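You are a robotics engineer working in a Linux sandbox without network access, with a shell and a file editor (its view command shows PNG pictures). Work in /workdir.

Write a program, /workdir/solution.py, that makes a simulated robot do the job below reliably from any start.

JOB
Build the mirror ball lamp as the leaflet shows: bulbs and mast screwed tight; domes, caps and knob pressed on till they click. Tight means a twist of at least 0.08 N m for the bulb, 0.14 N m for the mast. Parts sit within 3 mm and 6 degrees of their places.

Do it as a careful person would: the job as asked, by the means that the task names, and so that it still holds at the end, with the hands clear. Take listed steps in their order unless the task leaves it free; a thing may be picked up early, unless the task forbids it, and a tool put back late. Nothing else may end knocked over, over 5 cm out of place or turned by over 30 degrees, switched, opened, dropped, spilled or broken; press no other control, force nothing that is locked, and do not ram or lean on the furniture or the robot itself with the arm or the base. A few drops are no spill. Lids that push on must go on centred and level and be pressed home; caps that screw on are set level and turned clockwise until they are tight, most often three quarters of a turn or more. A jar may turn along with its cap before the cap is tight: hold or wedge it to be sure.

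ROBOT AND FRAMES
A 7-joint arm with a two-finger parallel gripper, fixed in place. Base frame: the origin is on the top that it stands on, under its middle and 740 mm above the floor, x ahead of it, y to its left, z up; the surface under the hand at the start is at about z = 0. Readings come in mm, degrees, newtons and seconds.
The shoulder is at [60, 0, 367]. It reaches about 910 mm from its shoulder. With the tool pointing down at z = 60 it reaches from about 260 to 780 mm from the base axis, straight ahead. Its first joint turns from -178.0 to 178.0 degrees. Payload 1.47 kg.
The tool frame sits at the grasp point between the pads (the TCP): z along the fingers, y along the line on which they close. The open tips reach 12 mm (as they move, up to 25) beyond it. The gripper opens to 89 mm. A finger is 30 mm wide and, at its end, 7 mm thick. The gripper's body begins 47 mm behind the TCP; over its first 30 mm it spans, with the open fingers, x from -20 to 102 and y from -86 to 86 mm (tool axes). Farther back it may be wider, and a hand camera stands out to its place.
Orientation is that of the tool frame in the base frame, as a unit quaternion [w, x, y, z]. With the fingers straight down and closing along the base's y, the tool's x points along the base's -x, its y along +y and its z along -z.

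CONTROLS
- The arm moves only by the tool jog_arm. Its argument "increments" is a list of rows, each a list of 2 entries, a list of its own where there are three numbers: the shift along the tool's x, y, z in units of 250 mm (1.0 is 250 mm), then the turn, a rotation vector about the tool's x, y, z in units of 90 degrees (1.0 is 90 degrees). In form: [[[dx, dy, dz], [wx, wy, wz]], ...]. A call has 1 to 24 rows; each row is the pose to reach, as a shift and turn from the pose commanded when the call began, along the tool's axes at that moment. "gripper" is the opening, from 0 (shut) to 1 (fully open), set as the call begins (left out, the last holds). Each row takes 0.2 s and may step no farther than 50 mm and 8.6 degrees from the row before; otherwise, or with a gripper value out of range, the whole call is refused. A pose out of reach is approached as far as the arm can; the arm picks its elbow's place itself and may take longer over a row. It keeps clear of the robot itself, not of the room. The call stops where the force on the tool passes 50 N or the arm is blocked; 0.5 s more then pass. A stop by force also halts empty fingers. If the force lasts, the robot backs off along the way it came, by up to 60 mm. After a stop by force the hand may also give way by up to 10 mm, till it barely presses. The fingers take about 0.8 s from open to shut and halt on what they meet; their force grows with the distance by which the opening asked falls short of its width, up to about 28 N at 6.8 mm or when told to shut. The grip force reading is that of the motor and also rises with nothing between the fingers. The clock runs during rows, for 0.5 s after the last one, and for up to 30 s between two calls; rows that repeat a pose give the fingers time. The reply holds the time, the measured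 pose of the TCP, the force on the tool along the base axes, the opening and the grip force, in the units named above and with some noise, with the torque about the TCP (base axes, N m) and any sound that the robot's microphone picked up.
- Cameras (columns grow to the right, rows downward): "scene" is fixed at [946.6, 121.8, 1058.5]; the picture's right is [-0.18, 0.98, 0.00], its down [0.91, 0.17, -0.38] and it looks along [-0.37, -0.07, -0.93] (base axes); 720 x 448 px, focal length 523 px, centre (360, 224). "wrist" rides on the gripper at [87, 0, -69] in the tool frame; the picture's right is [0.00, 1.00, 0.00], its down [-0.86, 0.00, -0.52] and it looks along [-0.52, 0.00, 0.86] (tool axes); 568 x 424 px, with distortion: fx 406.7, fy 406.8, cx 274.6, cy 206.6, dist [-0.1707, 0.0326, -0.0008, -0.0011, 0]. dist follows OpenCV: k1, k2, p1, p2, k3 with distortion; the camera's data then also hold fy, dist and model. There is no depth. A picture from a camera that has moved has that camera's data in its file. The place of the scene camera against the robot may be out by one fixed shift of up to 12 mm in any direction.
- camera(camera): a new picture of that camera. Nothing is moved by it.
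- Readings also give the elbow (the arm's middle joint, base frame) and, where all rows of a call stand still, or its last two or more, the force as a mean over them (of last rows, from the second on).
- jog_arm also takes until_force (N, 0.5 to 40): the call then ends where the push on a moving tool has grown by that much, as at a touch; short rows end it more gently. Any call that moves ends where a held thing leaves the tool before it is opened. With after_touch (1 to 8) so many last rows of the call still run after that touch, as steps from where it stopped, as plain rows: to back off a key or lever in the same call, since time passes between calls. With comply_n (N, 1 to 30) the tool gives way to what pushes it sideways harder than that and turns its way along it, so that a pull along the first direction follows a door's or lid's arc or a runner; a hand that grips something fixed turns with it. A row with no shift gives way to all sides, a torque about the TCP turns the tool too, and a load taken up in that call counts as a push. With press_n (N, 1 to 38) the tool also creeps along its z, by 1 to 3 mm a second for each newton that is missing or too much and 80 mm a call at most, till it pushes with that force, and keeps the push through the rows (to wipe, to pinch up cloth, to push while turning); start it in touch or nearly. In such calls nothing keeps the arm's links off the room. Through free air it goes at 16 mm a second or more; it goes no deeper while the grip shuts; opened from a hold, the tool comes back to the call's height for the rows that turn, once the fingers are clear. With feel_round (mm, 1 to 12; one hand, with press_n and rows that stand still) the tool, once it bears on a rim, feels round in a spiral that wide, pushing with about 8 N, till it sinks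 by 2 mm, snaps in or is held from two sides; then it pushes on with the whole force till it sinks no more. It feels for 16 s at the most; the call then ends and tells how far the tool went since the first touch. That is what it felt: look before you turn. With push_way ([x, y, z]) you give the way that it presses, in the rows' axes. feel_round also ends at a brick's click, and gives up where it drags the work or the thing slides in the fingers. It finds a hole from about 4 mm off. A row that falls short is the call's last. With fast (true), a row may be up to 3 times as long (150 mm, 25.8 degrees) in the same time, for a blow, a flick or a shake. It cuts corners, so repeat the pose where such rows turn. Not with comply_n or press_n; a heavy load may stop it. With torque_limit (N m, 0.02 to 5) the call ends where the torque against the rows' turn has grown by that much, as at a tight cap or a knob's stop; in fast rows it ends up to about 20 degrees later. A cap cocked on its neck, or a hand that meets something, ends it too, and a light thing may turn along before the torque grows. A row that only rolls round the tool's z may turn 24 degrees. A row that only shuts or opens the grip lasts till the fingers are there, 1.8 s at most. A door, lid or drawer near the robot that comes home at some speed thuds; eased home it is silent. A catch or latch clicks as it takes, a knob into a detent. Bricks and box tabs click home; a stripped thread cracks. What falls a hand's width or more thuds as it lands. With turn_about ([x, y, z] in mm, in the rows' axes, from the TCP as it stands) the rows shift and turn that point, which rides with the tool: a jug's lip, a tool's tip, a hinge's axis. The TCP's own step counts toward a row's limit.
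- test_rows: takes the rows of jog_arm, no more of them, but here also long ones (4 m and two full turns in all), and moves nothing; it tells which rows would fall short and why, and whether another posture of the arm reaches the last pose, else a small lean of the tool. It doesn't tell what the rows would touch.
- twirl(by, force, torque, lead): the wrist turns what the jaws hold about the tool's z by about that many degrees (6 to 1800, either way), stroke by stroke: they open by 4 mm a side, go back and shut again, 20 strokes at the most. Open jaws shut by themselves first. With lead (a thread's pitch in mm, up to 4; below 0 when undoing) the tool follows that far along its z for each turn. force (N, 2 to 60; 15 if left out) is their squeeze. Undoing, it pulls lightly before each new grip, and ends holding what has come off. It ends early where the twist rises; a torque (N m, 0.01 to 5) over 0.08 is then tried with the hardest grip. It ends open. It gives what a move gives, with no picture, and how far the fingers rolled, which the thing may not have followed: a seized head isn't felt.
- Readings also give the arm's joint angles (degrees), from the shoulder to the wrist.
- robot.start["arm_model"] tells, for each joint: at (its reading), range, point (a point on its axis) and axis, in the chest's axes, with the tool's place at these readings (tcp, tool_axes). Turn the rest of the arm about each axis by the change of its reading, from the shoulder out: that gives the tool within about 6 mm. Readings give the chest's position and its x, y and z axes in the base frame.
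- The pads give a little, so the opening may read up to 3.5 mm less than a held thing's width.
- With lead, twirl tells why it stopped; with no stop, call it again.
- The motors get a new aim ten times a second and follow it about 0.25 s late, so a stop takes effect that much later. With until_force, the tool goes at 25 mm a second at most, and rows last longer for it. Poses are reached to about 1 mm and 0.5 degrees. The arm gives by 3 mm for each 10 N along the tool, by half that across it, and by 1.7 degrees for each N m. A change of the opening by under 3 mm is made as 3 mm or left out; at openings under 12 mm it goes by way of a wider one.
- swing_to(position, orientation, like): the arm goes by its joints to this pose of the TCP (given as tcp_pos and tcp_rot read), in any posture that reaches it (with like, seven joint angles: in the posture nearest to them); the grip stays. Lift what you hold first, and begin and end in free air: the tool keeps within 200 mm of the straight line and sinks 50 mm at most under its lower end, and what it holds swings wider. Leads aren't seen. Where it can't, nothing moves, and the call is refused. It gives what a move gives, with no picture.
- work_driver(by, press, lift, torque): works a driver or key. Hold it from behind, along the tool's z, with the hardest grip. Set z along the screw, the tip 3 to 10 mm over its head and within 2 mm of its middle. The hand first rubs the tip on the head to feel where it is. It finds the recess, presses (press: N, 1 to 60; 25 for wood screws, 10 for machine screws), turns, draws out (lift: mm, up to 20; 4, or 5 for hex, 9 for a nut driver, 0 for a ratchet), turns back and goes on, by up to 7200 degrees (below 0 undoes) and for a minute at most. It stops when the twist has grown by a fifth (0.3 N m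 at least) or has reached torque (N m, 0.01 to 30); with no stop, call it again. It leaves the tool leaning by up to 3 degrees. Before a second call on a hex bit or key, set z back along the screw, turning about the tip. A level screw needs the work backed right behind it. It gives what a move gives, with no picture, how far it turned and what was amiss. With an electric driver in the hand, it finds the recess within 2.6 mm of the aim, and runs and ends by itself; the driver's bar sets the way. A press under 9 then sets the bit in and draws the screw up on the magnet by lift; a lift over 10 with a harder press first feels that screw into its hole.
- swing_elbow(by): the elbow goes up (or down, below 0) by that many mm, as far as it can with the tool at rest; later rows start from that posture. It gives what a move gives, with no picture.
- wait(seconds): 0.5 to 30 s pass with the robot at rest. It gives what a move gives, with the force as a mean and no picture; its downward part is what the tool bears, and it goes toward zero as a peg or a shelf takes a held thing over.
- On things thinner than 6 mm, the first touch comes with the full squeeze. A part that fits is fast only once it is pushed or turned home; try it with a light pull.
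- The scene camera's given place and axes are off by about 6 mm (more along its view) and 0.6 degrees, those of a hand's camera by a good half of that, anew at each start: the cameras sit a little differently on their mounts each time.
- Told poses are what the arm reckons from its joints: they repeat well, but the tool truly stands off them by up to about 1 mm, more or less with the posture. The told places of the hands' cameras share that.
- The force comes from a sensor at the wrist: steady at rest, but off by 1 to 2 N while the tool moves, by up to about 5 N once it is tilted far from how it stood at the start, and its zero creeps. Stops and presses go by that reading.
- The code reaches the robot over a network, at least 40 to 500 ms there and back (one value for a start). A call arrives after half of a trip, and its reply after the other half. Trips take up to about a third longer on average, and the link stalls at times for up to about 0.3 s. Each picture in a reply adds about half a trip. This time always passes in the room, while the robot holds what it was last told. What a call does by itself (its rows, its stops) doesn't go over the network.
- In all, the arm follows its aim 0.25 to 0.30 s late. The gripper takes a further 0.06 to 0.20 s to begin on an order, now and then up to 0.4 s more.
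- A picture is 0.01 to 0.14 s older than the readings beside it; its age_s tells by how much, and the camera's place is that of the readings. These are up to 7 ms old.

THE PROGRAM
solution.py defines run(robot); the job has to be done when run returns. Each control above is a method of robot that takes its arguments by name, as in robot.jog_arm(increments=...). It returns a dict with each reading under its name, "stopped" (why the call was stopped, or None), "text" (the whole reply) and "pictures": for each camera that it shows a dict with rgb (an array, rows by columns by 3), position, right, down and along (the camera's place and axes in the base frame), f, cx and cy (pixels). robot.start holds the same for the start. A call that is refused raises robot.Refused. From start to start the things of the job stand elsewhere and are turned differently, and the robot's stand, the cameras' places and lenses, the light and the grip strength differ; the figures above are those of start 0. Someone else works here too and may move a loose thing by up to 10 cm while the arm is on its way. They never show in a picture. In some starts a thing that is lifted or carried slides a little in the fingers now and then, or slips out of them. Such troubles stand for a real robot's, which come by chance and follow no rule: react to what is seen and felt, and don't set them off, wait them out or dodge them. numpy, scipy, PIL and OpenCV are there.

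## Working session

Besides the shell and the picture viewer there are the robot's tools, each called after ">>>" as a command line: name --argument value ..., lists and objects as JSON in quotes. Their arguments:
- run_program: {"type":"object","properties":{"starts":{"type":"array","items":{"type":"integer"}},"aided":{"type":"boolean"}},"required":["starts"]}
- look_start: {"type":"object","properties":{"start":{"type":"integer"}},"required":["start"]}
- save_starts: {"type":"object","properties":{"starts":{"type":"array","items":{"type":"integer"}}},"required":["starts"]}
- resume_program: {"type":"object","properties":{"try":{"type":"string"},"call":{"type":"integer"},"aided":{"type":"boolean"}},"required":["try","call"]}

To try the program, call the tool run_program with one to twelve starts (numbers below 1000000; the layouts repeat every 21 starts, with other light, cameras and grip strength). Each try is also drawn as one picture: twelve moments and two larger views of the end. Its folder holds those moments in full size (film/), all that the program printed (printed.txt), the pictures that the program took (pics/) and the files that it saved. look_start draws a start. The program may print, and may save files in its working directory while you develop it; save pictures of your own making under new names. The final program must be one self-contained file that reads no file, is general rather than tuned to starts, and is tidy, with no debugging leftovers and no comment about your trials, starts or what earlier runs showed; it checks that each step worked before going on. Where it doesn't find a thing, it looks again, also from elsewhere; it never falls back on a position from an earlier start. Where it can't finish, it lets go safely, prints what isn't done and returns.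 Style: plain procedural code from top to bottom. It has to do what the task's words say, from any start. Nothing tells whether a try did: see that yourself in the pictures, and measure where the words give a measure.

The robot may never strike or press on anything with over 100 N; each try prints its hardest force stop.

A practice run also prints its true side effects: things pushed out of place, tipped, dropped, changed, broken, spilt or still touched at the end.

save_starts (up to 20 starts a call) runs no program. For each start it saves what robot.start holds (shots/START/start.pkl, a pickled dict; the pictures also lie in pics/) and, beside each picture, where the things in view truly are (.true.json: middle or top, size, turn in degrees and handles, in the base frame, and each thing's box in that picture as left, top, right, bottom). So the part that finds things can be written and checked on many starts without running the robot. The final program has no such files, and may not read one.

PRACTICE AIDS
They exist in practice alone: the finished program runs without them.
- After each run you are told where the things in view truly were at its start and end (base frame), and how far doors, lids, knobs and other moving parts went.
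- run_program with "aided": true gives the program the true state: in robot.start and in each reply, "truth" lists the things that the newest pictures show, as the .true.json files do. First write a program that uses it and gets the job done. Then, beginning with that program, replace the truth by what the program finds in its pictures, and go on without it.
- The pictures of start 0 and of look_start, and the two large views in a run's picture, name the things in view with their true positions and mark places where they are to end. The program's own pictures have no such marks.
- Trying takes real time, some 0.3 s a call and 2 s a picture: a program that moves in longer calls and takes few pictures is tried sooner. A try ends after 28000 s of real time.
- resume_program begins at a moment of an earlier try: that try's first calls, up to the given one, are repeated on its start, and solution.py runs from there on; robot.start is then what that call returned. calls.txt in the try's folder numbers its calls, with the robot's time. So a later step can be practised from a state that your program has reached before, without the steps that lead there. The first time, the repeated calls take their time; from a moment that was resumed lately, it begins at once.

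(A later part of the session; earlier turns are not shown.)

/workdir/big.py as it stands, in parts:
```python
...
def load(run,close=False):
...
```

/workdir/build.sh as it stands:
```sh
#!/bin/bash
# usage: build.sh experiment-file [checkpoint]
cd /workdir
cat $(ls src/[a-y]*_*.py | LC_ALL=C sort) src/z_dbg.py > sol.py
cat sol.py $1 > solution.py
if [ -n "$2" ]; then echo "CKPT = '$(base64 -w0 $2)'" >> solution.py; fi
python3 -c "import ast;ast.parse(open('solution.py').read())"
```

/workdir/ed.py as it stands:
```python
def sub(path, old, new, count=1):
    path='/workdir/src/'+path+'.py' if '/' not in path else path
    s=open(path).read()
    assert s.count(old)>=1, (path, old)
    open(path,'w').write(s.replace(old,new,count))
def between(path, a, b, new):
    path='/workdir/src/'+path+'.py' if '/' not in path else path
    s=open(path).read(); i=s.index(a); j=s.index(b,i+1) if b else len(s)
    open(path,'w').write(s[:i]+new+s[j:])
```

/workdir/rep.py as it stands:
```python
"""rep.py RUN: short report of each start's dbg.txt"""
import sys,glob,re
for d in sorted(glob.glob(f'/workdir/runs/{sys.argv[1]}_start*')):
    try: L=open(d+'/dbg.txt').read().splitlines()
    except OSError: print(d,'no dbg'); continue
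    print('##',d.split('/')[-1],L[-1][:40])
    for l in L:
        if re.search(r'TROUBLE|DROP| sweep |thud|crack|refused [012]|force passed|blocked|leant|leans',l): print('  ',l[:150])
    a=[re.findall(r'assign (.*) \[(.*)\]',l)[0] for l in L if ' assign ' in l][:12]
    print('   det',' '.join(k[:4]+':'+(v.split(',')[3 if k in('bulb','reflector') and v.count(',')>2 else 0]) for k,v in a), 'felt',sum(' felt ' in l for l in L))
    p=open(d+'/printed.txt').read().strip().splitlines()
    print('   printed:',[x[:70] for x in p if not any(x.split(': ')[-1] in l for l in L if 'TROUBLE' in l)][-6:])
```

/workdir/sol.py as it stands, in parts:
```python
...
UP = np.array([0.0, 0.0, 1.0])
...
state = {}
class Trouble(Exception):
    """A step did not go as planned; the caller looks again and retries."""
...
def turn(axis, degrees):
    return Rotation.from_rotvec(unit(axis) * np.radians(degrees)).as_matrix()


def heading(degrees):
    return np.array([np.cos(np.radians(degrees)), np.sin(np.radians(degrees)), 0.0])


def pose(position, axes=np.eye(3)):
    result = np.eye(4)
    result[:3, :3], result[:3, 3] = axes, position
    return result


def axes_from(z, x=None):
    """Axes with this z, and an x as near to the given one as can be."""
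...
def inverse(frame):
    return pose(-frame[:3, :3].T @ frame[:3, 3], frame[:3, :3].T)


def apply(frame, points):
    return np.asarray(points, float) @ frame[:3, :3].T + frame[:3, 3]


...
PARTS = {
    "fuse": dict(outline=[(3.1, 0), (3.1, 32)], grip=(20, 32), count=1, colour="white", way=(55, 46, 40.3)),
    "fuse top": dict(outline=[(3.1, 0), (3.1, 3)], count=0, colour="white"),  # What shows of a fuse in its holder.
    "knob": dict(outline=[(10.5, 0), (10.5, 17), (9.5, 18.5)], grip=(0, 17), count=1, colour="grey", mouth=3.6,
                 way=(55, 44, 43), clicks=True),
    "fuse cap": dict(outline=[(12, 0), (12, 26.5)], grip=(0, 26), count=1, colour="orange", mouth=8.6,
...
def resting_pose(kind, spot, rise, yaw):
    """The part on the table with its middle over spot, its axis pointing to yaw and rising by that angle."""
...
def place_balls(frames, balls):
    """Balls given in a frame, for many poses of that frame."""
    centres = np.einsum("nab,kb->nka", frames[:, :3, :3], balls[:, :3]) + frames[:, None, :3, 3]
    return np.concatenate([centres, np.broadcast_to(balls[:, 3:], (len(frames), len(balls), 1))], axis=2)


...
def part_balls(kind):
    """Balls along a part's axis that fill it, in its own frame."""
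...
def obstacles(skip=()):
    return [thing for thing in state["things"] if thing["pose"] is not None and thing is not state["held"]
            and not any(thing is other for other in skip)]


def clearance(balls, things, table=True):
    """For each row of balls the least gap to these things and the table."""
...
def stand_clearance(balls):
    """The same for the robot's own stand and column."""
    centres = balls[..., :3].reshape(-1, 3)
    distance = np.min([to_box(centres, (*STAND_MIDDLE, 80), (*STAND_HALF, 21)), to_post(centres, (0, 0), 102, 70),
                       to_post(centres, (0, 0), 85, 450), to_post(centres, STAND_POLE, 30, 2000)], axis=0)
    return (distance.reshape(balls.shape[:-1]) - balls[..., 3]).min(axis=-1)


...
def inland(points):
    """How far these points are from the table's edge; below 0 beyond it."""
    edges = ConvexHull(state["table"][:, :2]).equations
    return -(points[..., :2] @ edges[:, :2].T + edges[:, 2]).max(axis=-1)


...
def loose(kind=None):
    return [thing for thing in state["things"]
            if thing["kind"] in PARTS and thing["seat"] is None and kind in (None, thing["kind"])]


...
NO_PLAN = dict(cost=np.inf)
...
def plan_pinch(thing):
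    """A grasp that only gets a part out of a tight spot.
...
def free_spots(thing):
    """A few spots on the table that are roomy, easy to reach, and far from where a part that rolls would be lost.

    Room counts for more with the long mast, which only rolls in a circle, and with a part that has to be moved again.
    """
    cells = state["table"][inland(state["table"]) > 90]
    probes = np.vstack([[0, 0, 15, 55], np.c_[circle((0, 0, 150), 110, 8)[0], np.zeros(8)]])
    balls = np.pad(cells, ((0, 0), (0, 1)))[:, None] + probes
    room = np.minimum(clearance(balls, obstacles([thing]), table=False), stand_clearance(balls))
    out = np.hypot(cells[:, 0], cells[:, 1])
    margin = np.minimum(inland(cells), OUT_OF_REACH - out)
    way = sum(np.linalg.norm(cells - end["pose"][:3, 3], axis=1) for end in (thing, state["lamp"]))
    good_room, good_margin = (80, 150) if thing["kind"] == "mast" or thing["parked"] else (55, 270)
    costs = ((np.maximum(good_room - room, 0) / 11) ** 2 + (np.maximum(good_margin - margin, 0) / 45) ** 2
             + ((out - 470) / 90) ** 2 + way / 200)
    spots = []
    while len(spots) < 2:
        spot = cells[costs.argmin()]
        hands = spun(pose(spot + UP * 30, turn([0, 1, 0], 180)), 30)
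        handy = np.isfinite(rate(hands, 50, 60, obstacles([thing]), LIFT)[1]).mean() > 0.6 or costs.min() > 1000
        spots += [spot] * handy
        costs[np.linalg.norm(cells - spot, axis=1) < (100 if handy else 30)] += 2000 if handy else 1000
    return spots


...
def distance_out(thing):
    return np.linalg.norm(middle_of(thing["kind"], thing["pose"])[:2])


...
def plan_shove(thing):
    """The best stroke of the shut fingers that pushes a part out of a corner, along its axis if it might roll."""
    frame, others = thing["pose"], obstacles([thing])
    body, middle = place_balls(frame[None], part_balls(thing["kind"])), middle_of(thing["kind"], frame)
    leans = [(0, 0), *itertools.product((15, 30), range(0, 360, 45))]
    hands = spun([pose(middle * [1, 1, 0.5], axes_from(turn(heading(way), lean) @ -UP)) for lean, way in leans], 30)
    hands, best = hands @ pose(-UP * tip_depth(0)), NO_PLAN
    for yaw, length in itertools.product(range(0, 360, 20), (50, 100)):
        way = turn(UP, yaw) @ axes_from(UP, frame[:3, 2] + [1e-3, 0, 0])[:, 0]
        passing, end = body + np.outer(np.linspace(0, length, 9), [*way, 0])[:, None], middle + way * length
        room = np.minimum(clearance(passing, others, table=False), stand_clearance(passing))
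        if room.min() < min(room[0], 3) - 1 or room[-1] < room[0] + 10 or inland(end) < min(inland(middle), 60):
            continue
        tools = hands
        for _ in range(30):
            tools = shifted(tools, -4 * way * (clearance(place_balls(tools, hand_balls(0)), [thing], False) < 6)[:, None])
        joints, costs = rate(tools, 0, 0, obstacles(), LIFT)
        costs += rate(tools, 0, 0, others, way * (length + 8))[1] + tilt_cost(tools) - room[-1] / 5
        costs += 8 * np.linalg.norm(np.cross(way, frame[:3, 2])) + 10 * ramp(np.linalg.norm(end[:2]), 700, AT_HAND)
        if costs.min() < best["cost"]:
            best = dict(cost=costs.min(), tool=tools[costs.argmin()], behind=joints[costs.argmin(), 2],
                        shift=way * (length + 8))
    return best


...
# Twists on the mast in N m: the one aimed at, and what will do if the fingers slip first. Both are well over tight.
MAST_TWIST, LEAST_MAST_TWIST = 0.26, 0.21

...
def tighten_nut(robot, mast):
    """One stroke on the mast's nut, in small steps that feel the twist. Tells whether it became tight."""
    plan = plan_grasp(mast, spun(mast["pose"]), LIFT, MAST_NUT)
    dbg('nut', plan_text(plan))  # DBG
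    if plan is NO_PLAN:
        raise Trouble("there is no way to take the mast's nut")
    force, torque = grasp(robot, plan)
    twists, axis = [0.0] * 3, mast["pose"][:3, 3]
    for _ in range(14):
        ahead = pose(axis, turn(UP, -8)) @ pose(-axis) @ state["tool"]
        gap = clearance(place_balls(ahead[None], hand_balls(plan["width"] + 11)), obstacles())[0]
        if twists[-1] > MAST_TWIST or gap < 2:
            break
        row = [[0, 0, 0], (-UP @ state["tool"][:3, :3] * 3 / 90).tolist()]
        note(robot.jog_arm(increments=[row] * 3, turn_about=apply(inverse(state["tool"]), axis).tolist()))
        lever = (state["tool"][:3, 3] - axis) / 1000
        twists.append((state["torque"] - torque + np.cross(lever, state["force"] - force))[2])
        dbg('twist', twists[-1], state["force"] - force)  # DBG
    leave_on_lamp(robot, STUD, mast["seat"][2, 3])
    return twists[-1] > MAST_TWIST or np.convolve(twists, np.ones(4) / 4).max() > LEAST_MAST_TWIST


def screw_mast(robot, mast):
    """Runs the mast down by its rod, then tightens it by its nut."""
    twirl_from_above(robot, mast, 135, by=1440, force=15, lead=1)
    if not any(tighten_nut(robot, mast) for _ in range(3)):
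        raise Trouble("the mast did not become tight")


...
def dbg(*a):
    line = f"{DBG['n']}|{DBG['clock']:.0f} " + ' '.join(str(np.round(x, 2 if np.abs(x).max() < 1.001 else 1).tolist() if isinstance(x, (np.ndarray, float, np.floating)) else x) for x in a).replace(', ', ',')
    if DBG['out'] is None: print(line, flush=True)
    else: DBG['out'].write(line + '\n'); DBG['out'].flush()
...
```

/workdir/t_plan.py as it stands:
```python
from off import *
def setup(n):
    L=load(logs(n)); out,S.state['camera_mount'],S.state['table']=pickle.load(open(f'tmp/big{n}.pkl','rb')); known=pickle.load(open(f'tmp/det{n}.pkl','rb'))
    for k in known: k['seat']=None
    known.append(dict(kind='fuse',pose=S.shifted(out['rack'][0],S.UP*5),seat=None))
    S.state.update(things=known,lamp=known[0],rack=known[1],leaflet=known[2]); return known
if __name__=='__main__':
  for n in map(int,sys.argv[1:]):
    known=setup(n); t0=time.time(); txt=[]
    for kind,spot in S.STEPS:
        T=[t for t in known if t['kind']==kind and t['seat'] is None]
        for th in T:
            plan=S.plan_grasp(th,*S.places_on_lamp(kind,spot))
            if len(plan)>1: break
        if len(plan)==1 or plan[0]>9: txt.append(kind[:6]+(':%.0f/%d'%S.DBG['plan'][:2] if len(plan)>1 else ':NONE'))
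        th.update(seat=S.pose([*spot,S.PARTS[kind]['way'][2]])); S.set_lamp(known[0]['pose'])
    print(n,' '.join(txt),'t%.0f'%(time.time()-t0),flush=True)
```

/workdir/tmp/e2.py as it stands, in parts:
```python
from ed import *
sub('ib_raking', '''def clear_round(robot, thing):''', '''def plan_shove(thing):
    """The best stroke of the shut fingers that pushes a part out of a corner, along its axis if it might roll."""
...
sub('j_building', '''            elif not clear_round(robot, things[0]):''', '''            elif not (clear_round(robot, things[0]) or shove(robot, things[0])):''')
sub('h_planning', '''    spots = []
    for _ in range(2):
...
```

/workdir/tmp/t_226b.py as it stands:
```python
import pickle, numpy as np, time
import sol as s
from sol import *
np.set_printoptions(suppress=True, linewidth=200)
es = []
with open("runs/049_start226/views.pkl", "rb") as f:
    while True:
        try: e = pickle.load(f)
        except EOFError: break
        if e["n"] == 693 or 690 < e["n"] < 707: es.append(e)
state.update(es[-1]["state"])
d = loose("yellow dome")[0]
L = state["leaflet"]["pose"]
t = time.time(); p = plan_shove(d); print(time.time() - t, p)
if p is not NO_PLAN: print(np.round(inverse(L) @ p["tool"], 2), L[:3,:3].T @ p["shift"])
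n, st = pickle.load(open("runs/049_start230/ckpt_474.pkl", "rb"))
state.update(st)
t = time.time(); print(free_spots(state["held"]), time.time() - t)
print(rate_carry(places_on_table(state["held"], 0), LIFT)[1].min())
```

```bash
cd /workdir; export PYTHONPATH=.:$PYTHONPATH; cat > tmp/e3.py <<'EOF'
from ed import *
sub('h_planning', '''        spots += [spot] * handy
''', '''        spots += [spot] if handy else []
''')
sub('ib_raking', 'pose(middle * [1, 1, 0.5], axes_from(turn(heading(way), lean) @ -UP))', 'pose(middle * [1, 1, 0.9], axes_from(turn(heading(way), lean) @ -UP))')
EOF
python3 tmp/e3.py; ./build.sh empty.py; cp bak/final_047.py solution.py; python3 tmp/t_226b.py; cat > tmp/t_corner.py <<'EOF'
import pickle, numpy as np, time, glob, re, sys
import sol as s
from sol import *
np.set_printoptions(suppress=True, linewidth=200)
rng = np.random.default_rng(int(sys.argv[1]))
files = []
for d in sorted(glob.glob("runs/04[69]_start*")):
    m = re.search(r"^(\d+)\|\d+ checkpoint before 12", open(d + "/dbg.txt").read(), re.M) if glob.glob(d + "/dbg.txt") else None
    if m: files.append(f"{d}/ckpt_{m.group(1)}.pkl")
print(len(files))
t0 = time.time()
while time.time() - t0 < 520:
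    f = files[rng.integers(len(files))]
    n, st = pickle.load(open(f, "rb")); state.update(st)
    for t in state["things"]: t.setdefault("parked", False)
    d = loose("blue dome")[0]
    d["pose"] = None
    # a dome rolls from a spot near the lamp till it meets something
    start = state["lamp"]["pose"][:3, 3] + heading(rng.uniform(0, 360)) * rng.uniform(150, 350)
    yaw = rng.uniform(0, 360); way = heading(yaw + 90 * rng.choice([-1, 1]))
    def gap(spot, yaw, things):
        b = place_balls(resting_pose("blue dome", spot, 0, yaw)[None], part_balls("blue dome"))
        return min(clearance(b, things, table=False)[0], stand_clearance(b)[0] + 2)
    if gap(start, yaw, obstacles()) < 3 or inland(start) < 0: continue
    spot = start
    while gap(spot, yaw, obstacles()) > -2 and inland(spot) > 0: spot = spot + way * 2
    if inland(spot) <= 0: continue
    hit = min(obstacles(), key=lambda t: gap(spot, yaw, [t]))
    if hit["kind"] in PARTS and rng.random() < 0.8: continue
    for _ in range(40):
        for dy in (2, -2):
            if gap(spot + way * 1, yaw + dy, obstacles()) > gap(spot, yaw, obstacles()) - 0.01: spot = spot + way * 1; yaw += dy; way = turn(UP, dy) @ way; break
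    d["pose"] = resting_pose("blue dome", spot, 0, yaw)
    p = plan_pinch(d)
    q = plan_shove(d) if p is NO_PLAN else NO_PLAN
    print(f.split("/")[1], hit["kind"], np.round(apply(inverse(hit["pose"]), spot)), "r", round(distance_out(d)), "stand", round(stand_clearance(place_balls(d["pose"][None], part_balls("blue dome")))[0]), "pinch %.1f shove %.1f" % (p["cost"], q["cost"]), flush=True)
EOF
(OMP_NUM_THREADS=1 python3 tmp/t_corner.py 1 > tmp/c1.txt 2>&1 &) ; OMP_NUM_THREADS=1 python3 tmp/t_corner.py 2 > tmp/c2.txt 2>&1; sleep 15; cat tmp/c1.txt tmp/c2.txt | wc -l; grep -h "pinch inf" tmp/c1.txt tmp/c2.txt; cat tmp/c1.txt tmp/c2.txt | awk '{print $2}' | sort | uniq -c
```

```text
10.764520168304443 {'cost': inf}
[array([ 120., -260.,    0.]), array([  20., -300.,    0.])] 0.6805102825164795
1.7268249349963158
119
049_start227 leaflet [-219.  -35.   -5.] r 204 stand 9 pinch inf shove inf
049_start226 lamp [ -94. -365.    1.] r 127 stand -5 pinch inf shove inf
049_start211 leaflet [258. 186.  -6.] r 809 stand 513 pinch inf shove inf
049_start218 lamp [-314.  278.    2.] r 139 stand -4 pinch inf shove inf
049_start218 lamp [-343.  178.    1.] r 130 stand -6 pinch inf shove inf
049_start225 leaflet [-254.   77.   -4.] r 174 stand 9 pinch inf shove inf
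049_start228 lamp [-363.  177.    0.] r 139 stand -4 pinch inf shove inf
049_start218 lamp [-324.  204.    1.] r 135 stand -5 pinch inf shove inf
      2 
      3 collar
      2 green
     49 lamp
     25 leaflet
     34 rack
      1 red
      1 top
      2 yellow
```

```bash
cd /workdir; export PYTHONPATH=.:$PYTHONPATH; cp src/ib_raking.py tmp/ib_raking_with_shove.py; cp bak/src_049/ib_raking.py src/ib_raking.py; cp bak/src_049/j_building.py src/j_building.py; diff -r src bak/src_049 | grep -c '^[<>]'; python3 rep.py 049 | cut -c1-220 | head -90; grep -n "mast did not" -B62 runs/049_start223/dbg.txt | head -130 | cut -c1-170 | awk '/twist/{printf "%s ", $3; next} {print}'
```

```text
56
## 049_start211 918|1679 checkpoint end
   det blue:0.67 gree:0.67 yell:0.67 red :0.78 ball:0.73 fuse:0.91 coll:0.91 top :0.94 mast:0.67 bulb:0.75 refl:0.8 knob:0.87 felt 1
   printed: ['The lamp is built.']
## 049_start214 979|1870 checkpoint end
   det blue:0.46 gree:0.45 yell:0.65 red :0.6 ball:0.56 fuse:0.85 coll:0.87 top :0.95 mast:0.45 bulb:0.84 refl:0.75 knob:0.84 felt 1
   printed: ['The lamp is built.']
## 049_start218 980|1705 checkpoint end
   631|1225 TROUBLE the blue dome is not where it was
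   890|1584 TROUBLE the fingers did not close on the ball
   det blue:0.47 gree:0.49 yell:0.39 red :0.68 ball:0.61 fuse:0.75 coll:0.69 top :0.81 mast:0.63 bulb:0.67 refl:0.71 knob:0.73 felt 4
   printed: ['The lamp is built.']
## 049_start220 966|2027 checkpoint end
   det blue:0.67 gree:0.71 yell:0.64 red :0.74 ball:0.66 fuse:0.89 coll:0.92 top :0.93 mast:0.58 bulb:0.5 refl:0.8 knob:0.77 felt 1
   printed: ['The lamp is built.']
## 049_start221 955|1716 checkpoint end
   457|933 TROUBLE the mast slipped out of the fingers
   597|1215 TROUBLE the blue dome is not where it was
   det blue:0.56 gree:0.41 yell:0.48 red :0.6 ball:0.67 fuse:0.84 coll:0.36 top :0.91 mast:0.63 bulb:0.83 refl:0.74 knob:0.76 felt 3
   printed: ['The lamp is built.']
## 049_start223 1149|2123 checkpoint end
   432|911 TROUBLE the fingers met something on their way to the part
   521|1114 TROUBLE the collar slipped out of the fingers
   643|1351 TROUBLE the mast did not become tight
   731|1516 TROUBLE the mast did not become tight
   891|1762 TROUBLE the yellow dome slipped out of the fingers
   969|1879 TROUBLE a move was stopped: stopped in row 5: the force on the tool changed by as much as was asked; the commanded pose now lies on the row's
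   det blue:0.6 gree:0.6 yell:0.59 red :0.67 ball:0.7 fuse:0.89 coll:0.94 top :0.92 mast:0.64 bulb:0.82 refl:0.72 knob:0.85 felt 1
   printed: ['red dome: a move was stopped: stopped in row 5: the force on the tool ', 'The lamp is built.']
227-549|1156 lamp [-0.02,-0.12,0.15] edges 0.98 share 0.25 1
228-549|1156 held mast foot [0.92,-0.68,-0.32] turn 0.78 [0.96,0.84,0.84,0.82,0.81,0.57,0.54,0.02] err -
229-553|1163    . z 100.7 F [-1.3,-3.2,0.1] T [0.18,0.0,-0.53] w 14.1 {'stopped': 'row 11: touch'}
230-553|1163 down [-0.1,-0.6,52.3] [0.7,0.1,1.0]
231-559|1171 lamp [-0.45,0.08,-0.14] edges 0.98 share 0.45 1
232-559|1171 seated mast [-0.83,0.66,-0.13] [0.73,1.0,1.0] err -
233-565|1240    . z 206.6 F [-1.3,0.3,0.7] T [-0.05,-0.2,-0.02] w 12.7 {'fingers rolled': 1200.0,'strokes': 7}
234-565|1240 twirled 4.1
235-566|1242 nut c8.1/sl-30/tilt30/o18
236-570|1253 lamp [0.05,0.58,-0.16] edges 0.96 share 0.37 1
237-570|1253 seated mast [1.1,0.1,-0.7] [0.74,0.99,0.73] err -
238-575|1262 grip mast 30.0 expected 30.0 F [-2.6,-1.6,-0.1]
0.03 0.06 0.08 0.08 0.06 0.12 0.11 0.11 0.17 0.04 0.12 0.24 0.19 0.14 253-591|1282 nut c7.8/sl-30/tilt30/o18
254-595|1288 lamp [-0.17,0.02,0.07] edges 0.97 share 0.37 1
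255-595|1288 seated mast [1.0,0.01,-0.68] [0.7,0.98,0.74] err -
256-600|1296 grip mast 30.0 expected 30.0 F [-3.2,-2.2,0.0]
0.2 0.16 0.07 0.08 0.09 0.13 0.19 0.24 0.24 0.01 0.12 0.22 0.23 0.18 271-616|1316 nut c7.8/sl-30/tilt30/o18
272-620|1322 lamp [0.14,-0.18,-0.13] edges 0.97 share 0.37 1
273-620|1322 seated mast [1.0,0.1,-0.7] [0.73,0.98,0.73] err -
274-627|1331 grip mast 30.0 expected 30.0 F [-3.0,-0.8,0.0]
0.23 0.16 0.05 0.04 0.08 0.12 0.18 0.24 0.2 0.02 0.12 0.26 0.23 0.15 289:643|1351 TROUBLE the mast did not become tight
290-643|1351 checkpoint trouble
291-647|1356 lamp [-0.2,0.23,0.19] edges 0.97 share 0.5 1
292-647|1356 seated mast [0.36,-0.17,-0.2] [0.79,0.98,1.0] err -
293-652|1407    . z 206.4 F [-0.9,0.6,0.8] T [-0.08,-0.13,-0.02] w 12.7 {'stopped': 'it turns too hard,or the strokes slip,at about 0.09 N m','fingers rolled': 292.0,'str
294-652|1407 twirled 1.5
295-653|1409 nut c7.8/sl-30/tilt30/o18
296-657|1416 lamp [-0.04,0.07,-0.13] edges 0.97 share 0.37 1
297-657|1416 seated mast [1.2,0.1,-0.6] [0.73,0.99,0.73] err -
298-664|1425 grip mast 30.0 expected 30.0 F [-2.7,-2.0,0.5]
0.2 0.1 0.04 0.11 0.14 0.14 0.2 0.2 0.16 0.03 0.08 0.2 0.22 0.13 313-680|1446 nut c7.8/sl-30/tilt30/o18
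314-684|1452 lamp [0.02,-0.1,-0.14] edges 0.97 share 0.37 1
315-684|1452 seated mast [0.84,0.05,-0.71] [0.72,0.98,0.73] err -
316-691|1461 grip mast 30.0 expected 30.0 F [-3.7,-2.0,0.8]
0.22 0.12 0.03 0.03 0.04 0.04 0.17 0.24 0.17 -0.01 0.11 0.25 0.19 0.09 331-707|1482 nut c7.8/sl-30/tilt30/o18
332-711|1488 lamp [0.27,-0.09,0.18] edges 0.97 share 0.37 1
333-711|1488 seated mast [1.2,0.0,-0.6] [0.72,0.99,0.74] err -
334-715|1495 grip mast 30.0 expected 30.0 F [-2.7,-1.5,0.2]
0.17 0.13 0.08 0.05 0.06 0.08 0.15 0.22 0.09 0.02 0.06 0.24 0.19 0.12 349:731|1516 TROUBLE the mast did not become tightTraceback (most recent call last):
  File "/workdir/rep.py", line 6, in <module>
    print('##',d.split('/')[-1],L[-1][:40])
                                ~^^^^
IndexError: list index out of range
```

```bash
cd /workdir; export PYTHONPATH=.:$PYTHONPATH; cat > tmp/t_tw.py <<'EOF'
import glob, re, numpy as np
for f in sorted(glob.glob("runs/04[2-9]_start*/dbg.txt")):
    strokes = []
    for l in open(f):
        p = l.split()
        if len(p) > 1 and p[1] == "nut": strokes.append([])
        if len(p) > 1 and p[1] == "twist": strokes[-1].append(float(p[2]))
    if strokes:
        print(f.split("/")[1], " | ".join("n%d last %.2f m2 %.2f m4 %.2f" % (len(s), s[-1], np.convolve(s, [.5, .5]).max(), np.convolve(s, [.25] * 4).max()) for s in strokes if s)[:200])
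EOF
python3 tmp/t_tw.py | awk '{ if (NF > 8 || $4 < 0.26) print; else n++ } END {print n, "others"}'; grep -n "bulb does not go" -B16 runs/049_start228/dbg.txt | cut -c1-190 | head -60
```

```text
043_start168 n14 last 0.11 m2 0.22 m4 0.22
043_start175 n14 last 0.24 m2 0.18 m4 0.15 | n1 last 0.43 m2 0.21 m4 0.11
043_start177 n14 last 0.25 m2 0.23 m4 0.19 | n3 last 0.26 m2 0.23 m4 0.17
045_start179 n14 last -0.04 m2 0.01 m4 0.01 | n14 last 0.04 m2 0.06 m4 0.06 | n14 last 0.16 m2 0.24 m4 0.24
045_start182 n14 last 0.09 m2 0.10 m4 0.09 | n8 last 0.27 m2 0.24 m4 0.23
045_start184 n14 last 0.11 m2 0.08 m4 0.06 | n9 last 0.26 m2 0.25 m4 0.23
049_start214 n14 last 0.02 m2 0.03 m4 0.02 | n14 last 0.15 m2 0.13 m4 0.10 | n11 last 0.39 m2 0.32 m4 0.27
049_start221 n14 last 0.06 m2 0.08 m4 0.07 | n14 last 0.38 m2 0.29 m4 0.26
049_start223 n14 last 0.14 m2 0.21 m4 0.17 | n14 last 0.18 m2 0.24 m4 0.20 | n14 last 0.15 m2 0.24 m4 0.19 | n14 last 0.13 m2 0.21 m4 0.18 | n14 last 0.09 m2 0.22 m4 0.16 | n14 last 0.12 m2 0.21 m4 0.15 | n12 last
049_start225 n14 last 0.06 m2 0.23 m4 0.23
049_start226 n14 last 0.20 m2 0.18 m4 0.17 | n10 last 0.34 m2 0.30 m4 0.23
20 others
214-551|1094 put bulb [-0.39,-0.11,0.71] [-0.7,0.3,1.7]
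215-553|1097 ===== bulb c5.0/sl70/tilt22/o18 288.2
216-556|1103 refit bulb [-0.53,-0.68,0.01] turn 10.2 score 0.89 of 0.75 err -
217-560|1111 grip bulb 25.5 expected 25.6 F [-0.1,0.7,0.4]
218-561|1112 carry 3.6
219-573|1126 lamp [-0.08,0.82,0.12] edges 0.95 share 0.35 1
220-573|1126 held bulb foot [0.37,-0.02,-0.15] turn 0.12 [0.63,0.51,0.51,0.49,0.51,0.43,0.25,0.26] err -
221-579|1134    . z 106.5 F [0.1,0.4,1.0] T [-0.06,-0.05,0.04] w 25.5 {'stopped': 'row 8: touch'}
222-579|1134 down [-70.8,-56.1,60.7] [0.3,-0.3,0.9]
223-580|1136    . z 106.5 F [0.2,0.4,0.6] T [-0.02,-0.04,0.03] w 25.5 {'stopped': 'row 3: touch'}
224-580|1136 down [-70.8,-56.1,60.7] [0.4,-0.3,0.5]
225-584|1140 pull 3.4 [1.3,-1.8,-0.7] fast False
226-587|1160    . z 107.0 F [1.4,-5.4,5.7] T [-0.16,0.03,0.05] w 25.5 {'the tool went since the first touch': [-0.8,1.5,0.5]}
227-593|1166 felt [-70.7,-54.3,61.1] [1.9,-1.3,2.7]
228-594|1168    . z 106.8 F [0.2,-0.1,0.9] T [-0.05,-0.03,0.03] w 25.5 {'stopped': 'row 3: touch'}
229-594|1168 down [-70.7,-54.3,61.1] [0.4,-0.8,0.8]
230:595|1172 TROUBLE the bulb does not go on
--
238-619|1207 found bulb 0.81 [314.6,-158.1,13.5] err -
239-619|1207 ===== bulb c5.1/sl70/tilt22/o18 352.1
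240-622|1214 refit bulb [1.0,-0.9,0.1] turn 2.9 score 0.93 of 0.75 err -
241-626|1221 grip bulb 25.5 expected 25.6 F [0.2,0.8,0.1]
242-627|1223 carry 3.5
243-638|1235 lamp [-0.26,-0.22,0.12] edges 0.94 share 0.34 1
244-638|1235 held bulb foot [0.1,0.14,-0.02] turn 0.1 [0.63,0.49,0.52,0.53,0.55,0.43,0.22,0.22] err -
245-644|1244    . z 106.6 F [-0.4,-0.9,1.3] T [-0.1,0.02,0.05] w 25.5 {'stopped': 'row 9: touch'}
246-644|1244 down [-70.6,-55.8,60.5] [-0.2,-1.5,1.5]
247-645|1245    . z 106.6 F [-0.6,-2.3,1.2] T [-0.11,0.02,0.07] w 25.5 {'stopped': 'row 3: touch'}
248-648|1249 down [-70.5,-55.9,60.4] [-0.1,-0.9,0.4]
249-653|1254 pull 3.9 [0.2,-0.2,0.1] fast False
250-654|1272    . z 106.3 F [-6.6,1.9,9.3] T [0.09,0.34,0.08] w 25.5 {'the tool went since the first touch': [1.3,0.0,-0.2]}
251-660|1278 felt [-70.7,-56.0,60.3] [-1.9,0.9,3.3]
252-661|1280    . z 106.2 F [-0.4,1.9,0.3] T [0.09,0.05,0.02] w 25.5 {'stopped': 'row 3: touch'}
253-661|1280 down [-70.9,-55.9,60.3] [-0.2,1.3,0.5]
254:662|1284 TROUBLE the bulb does not go on
```

```bash
cd /workdir; export PYTHONPATH=.:$PYTHONPATH; cat > tmp/e4.py <<'EOF'
from ed import *
sub('j_building', 'MAST_TWIST, LEAST_MAST_TWIST = 0.26, 0.21', 'MAST_TWIST, LEAST_MAST_TWIST = 0.26, 0.19')
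sub('j_building', 'that feel the twist. Tells whether it became tight."""', 'that feel the twist. Gives the twist at each step."""')
sub('j_building', '''    return twists[-1] > MAST_TWIST or np.convolve(twists, np.ones(4) / 4).max() > LEAST_MAST_TWIST
''', '''    return twists
''')
sub('j_building', '''    """Runs the mast down by its rod, then tightens it by its nut."""''', '''    """Runs the mast down by its rod, then turns its nut up to the twist aimed at, or twice till the fingers slip."""''')
sub('j_building', '''    if not any(tighten_nut(robot, mast) for _ in range(3)):
        raise Trouble("the mast did not become tight")
''', '''    hard_strokes = 0
    for _ in range(5):
        twists = tighten_nut(robot, mast)
        hard_strokes += np.convolve(twists, [0.5, 0.5]).max() > LEAST_MAST_TWIST
        if twists[-1] > MAST_TWIST or hard_strokes == 2:
            return
    raise Trouble("the mast did not become tight")
''')
sub('j_building', '''    twists, axis = [0.0] * 3, mast["pose"][:3, 3]''', '''    twists, axis = [0.0], mast["pose"][:3, 3]''')
EOF
python3 tmp/e4.py; ./build.sh empty.py; awk 'length > 120 && !/# DBG/ {print FILENAME": "FNR}' src/[a-y]*.py; cat smoke.py | head -40
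```

```text
"""Kinematics-only dry run of the building logic (no physics, pictures ignored)."""
from t_plan import *
from scipy.spatial.transform import Rotation
class Fake:
    class Refused(Exception): pass
    def __init__(s): s.q=np.array([0,-5,0,110,0,75,0.]); s.w=89.; s.clock=0; s.T=S.tool_poses(s.q[None])[0]; s.tq=0
    def rep(s,**k):
        x,y,z,w=Rotation.from_matrix(s.T[:3,:3]).as_quat()
        return {'clock':s.clock,'tcp_pos':s.T[:3,3].tolist(),'tcp_rot':[w,x,y,z],'joint angles':s.q.tolist(),'width':s.w,'ft_force':[0,0,0],'ft_torque':[0,0,s.tq],'stopped':None,**k}
    def goto(s,T):
        q,ok=S.solve_joints(T[None],s.q[None],rounds=12,settle=0); s.q=q[0]; s.T=T
        if not ok[0]: print('   unreachable in jog',s.q.round())
    def jog_arm(s,increments,gripper=None,press_n=None,turn_about=None,**k):
        assert 1<=len(increments)<=24
        json.dumps([increments,gripper,k,turn_about]); T0=s.T
        if gripper is not None: s.w=max(gripper*89,WIDTH[0] if gripper==0 else 0); s.tq=0
        if turn_about: s.tq+=.1; return s.rep()
        d,r=increments[-1]; s.goto(T0@S.pose(np.array(d)*250,S.turn_matrix(np.array(r)*90))); s.clock+=.2*len(increments)+.6
        return s.rep(**(dict(heard='snap') if press_n else {}))
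    def swing_to(s,position,orientation,like):
        s.clock+=np.abs(s.q-like).max()/40+.6; s.q=np.array(like); s.T=S.tool_poses(s.q[None])[0]; return s.rep()
    def wait(s,seconds): return s.rep()
    def twirl(s,**k): return s.rep(stopped='torque asked for')
WIDTH=[0]
grasp=S.grasp
def grasp2(robot,plan): WIDTH[0]=plan['width']; return grasp(robot,plan)
S.grasp=grasp2; hf=S.holds_fast; S.holds_fast=lambda r,u: hf(r,u) or True
S.take_view=lambda r:None; S.refit=S.refit_rack=lambda v,t:True; S.refit_lamp=lambda v:True; S.refit_held=lambda v:0; S.check_seated=lambda r,t:None
d=S.dbg; S.dbg=lambda *a: d(*a) if a[0] in('TROUBLE','rearrange') or (a[0]=='carry' and a[1]>9) else None
travel=S.travel
def travel2(r,b):
    try: travel(r,b)
    except S.Trouble:
        pickle.dump((S.state['joints'],b,S.dbg_state()),open(f'tmp/route{n}.pkl','wb')); raise
S.travel=travel2
def fp(r,t): pickle.dump(S.dbg_state(),open(f'tmp/stuck{n}.pkl','wb')); raise SystemExit('stuck')
S.lose=lambda t: fp(0,t)
for n in map(int,sys.argv[1:]):
    known=setup(n); t0=time.time()
    for t in known: t.update(missed_at=[],near=None,doubts=0,ends_known=True,racked=t['kind']=='fuse')
```

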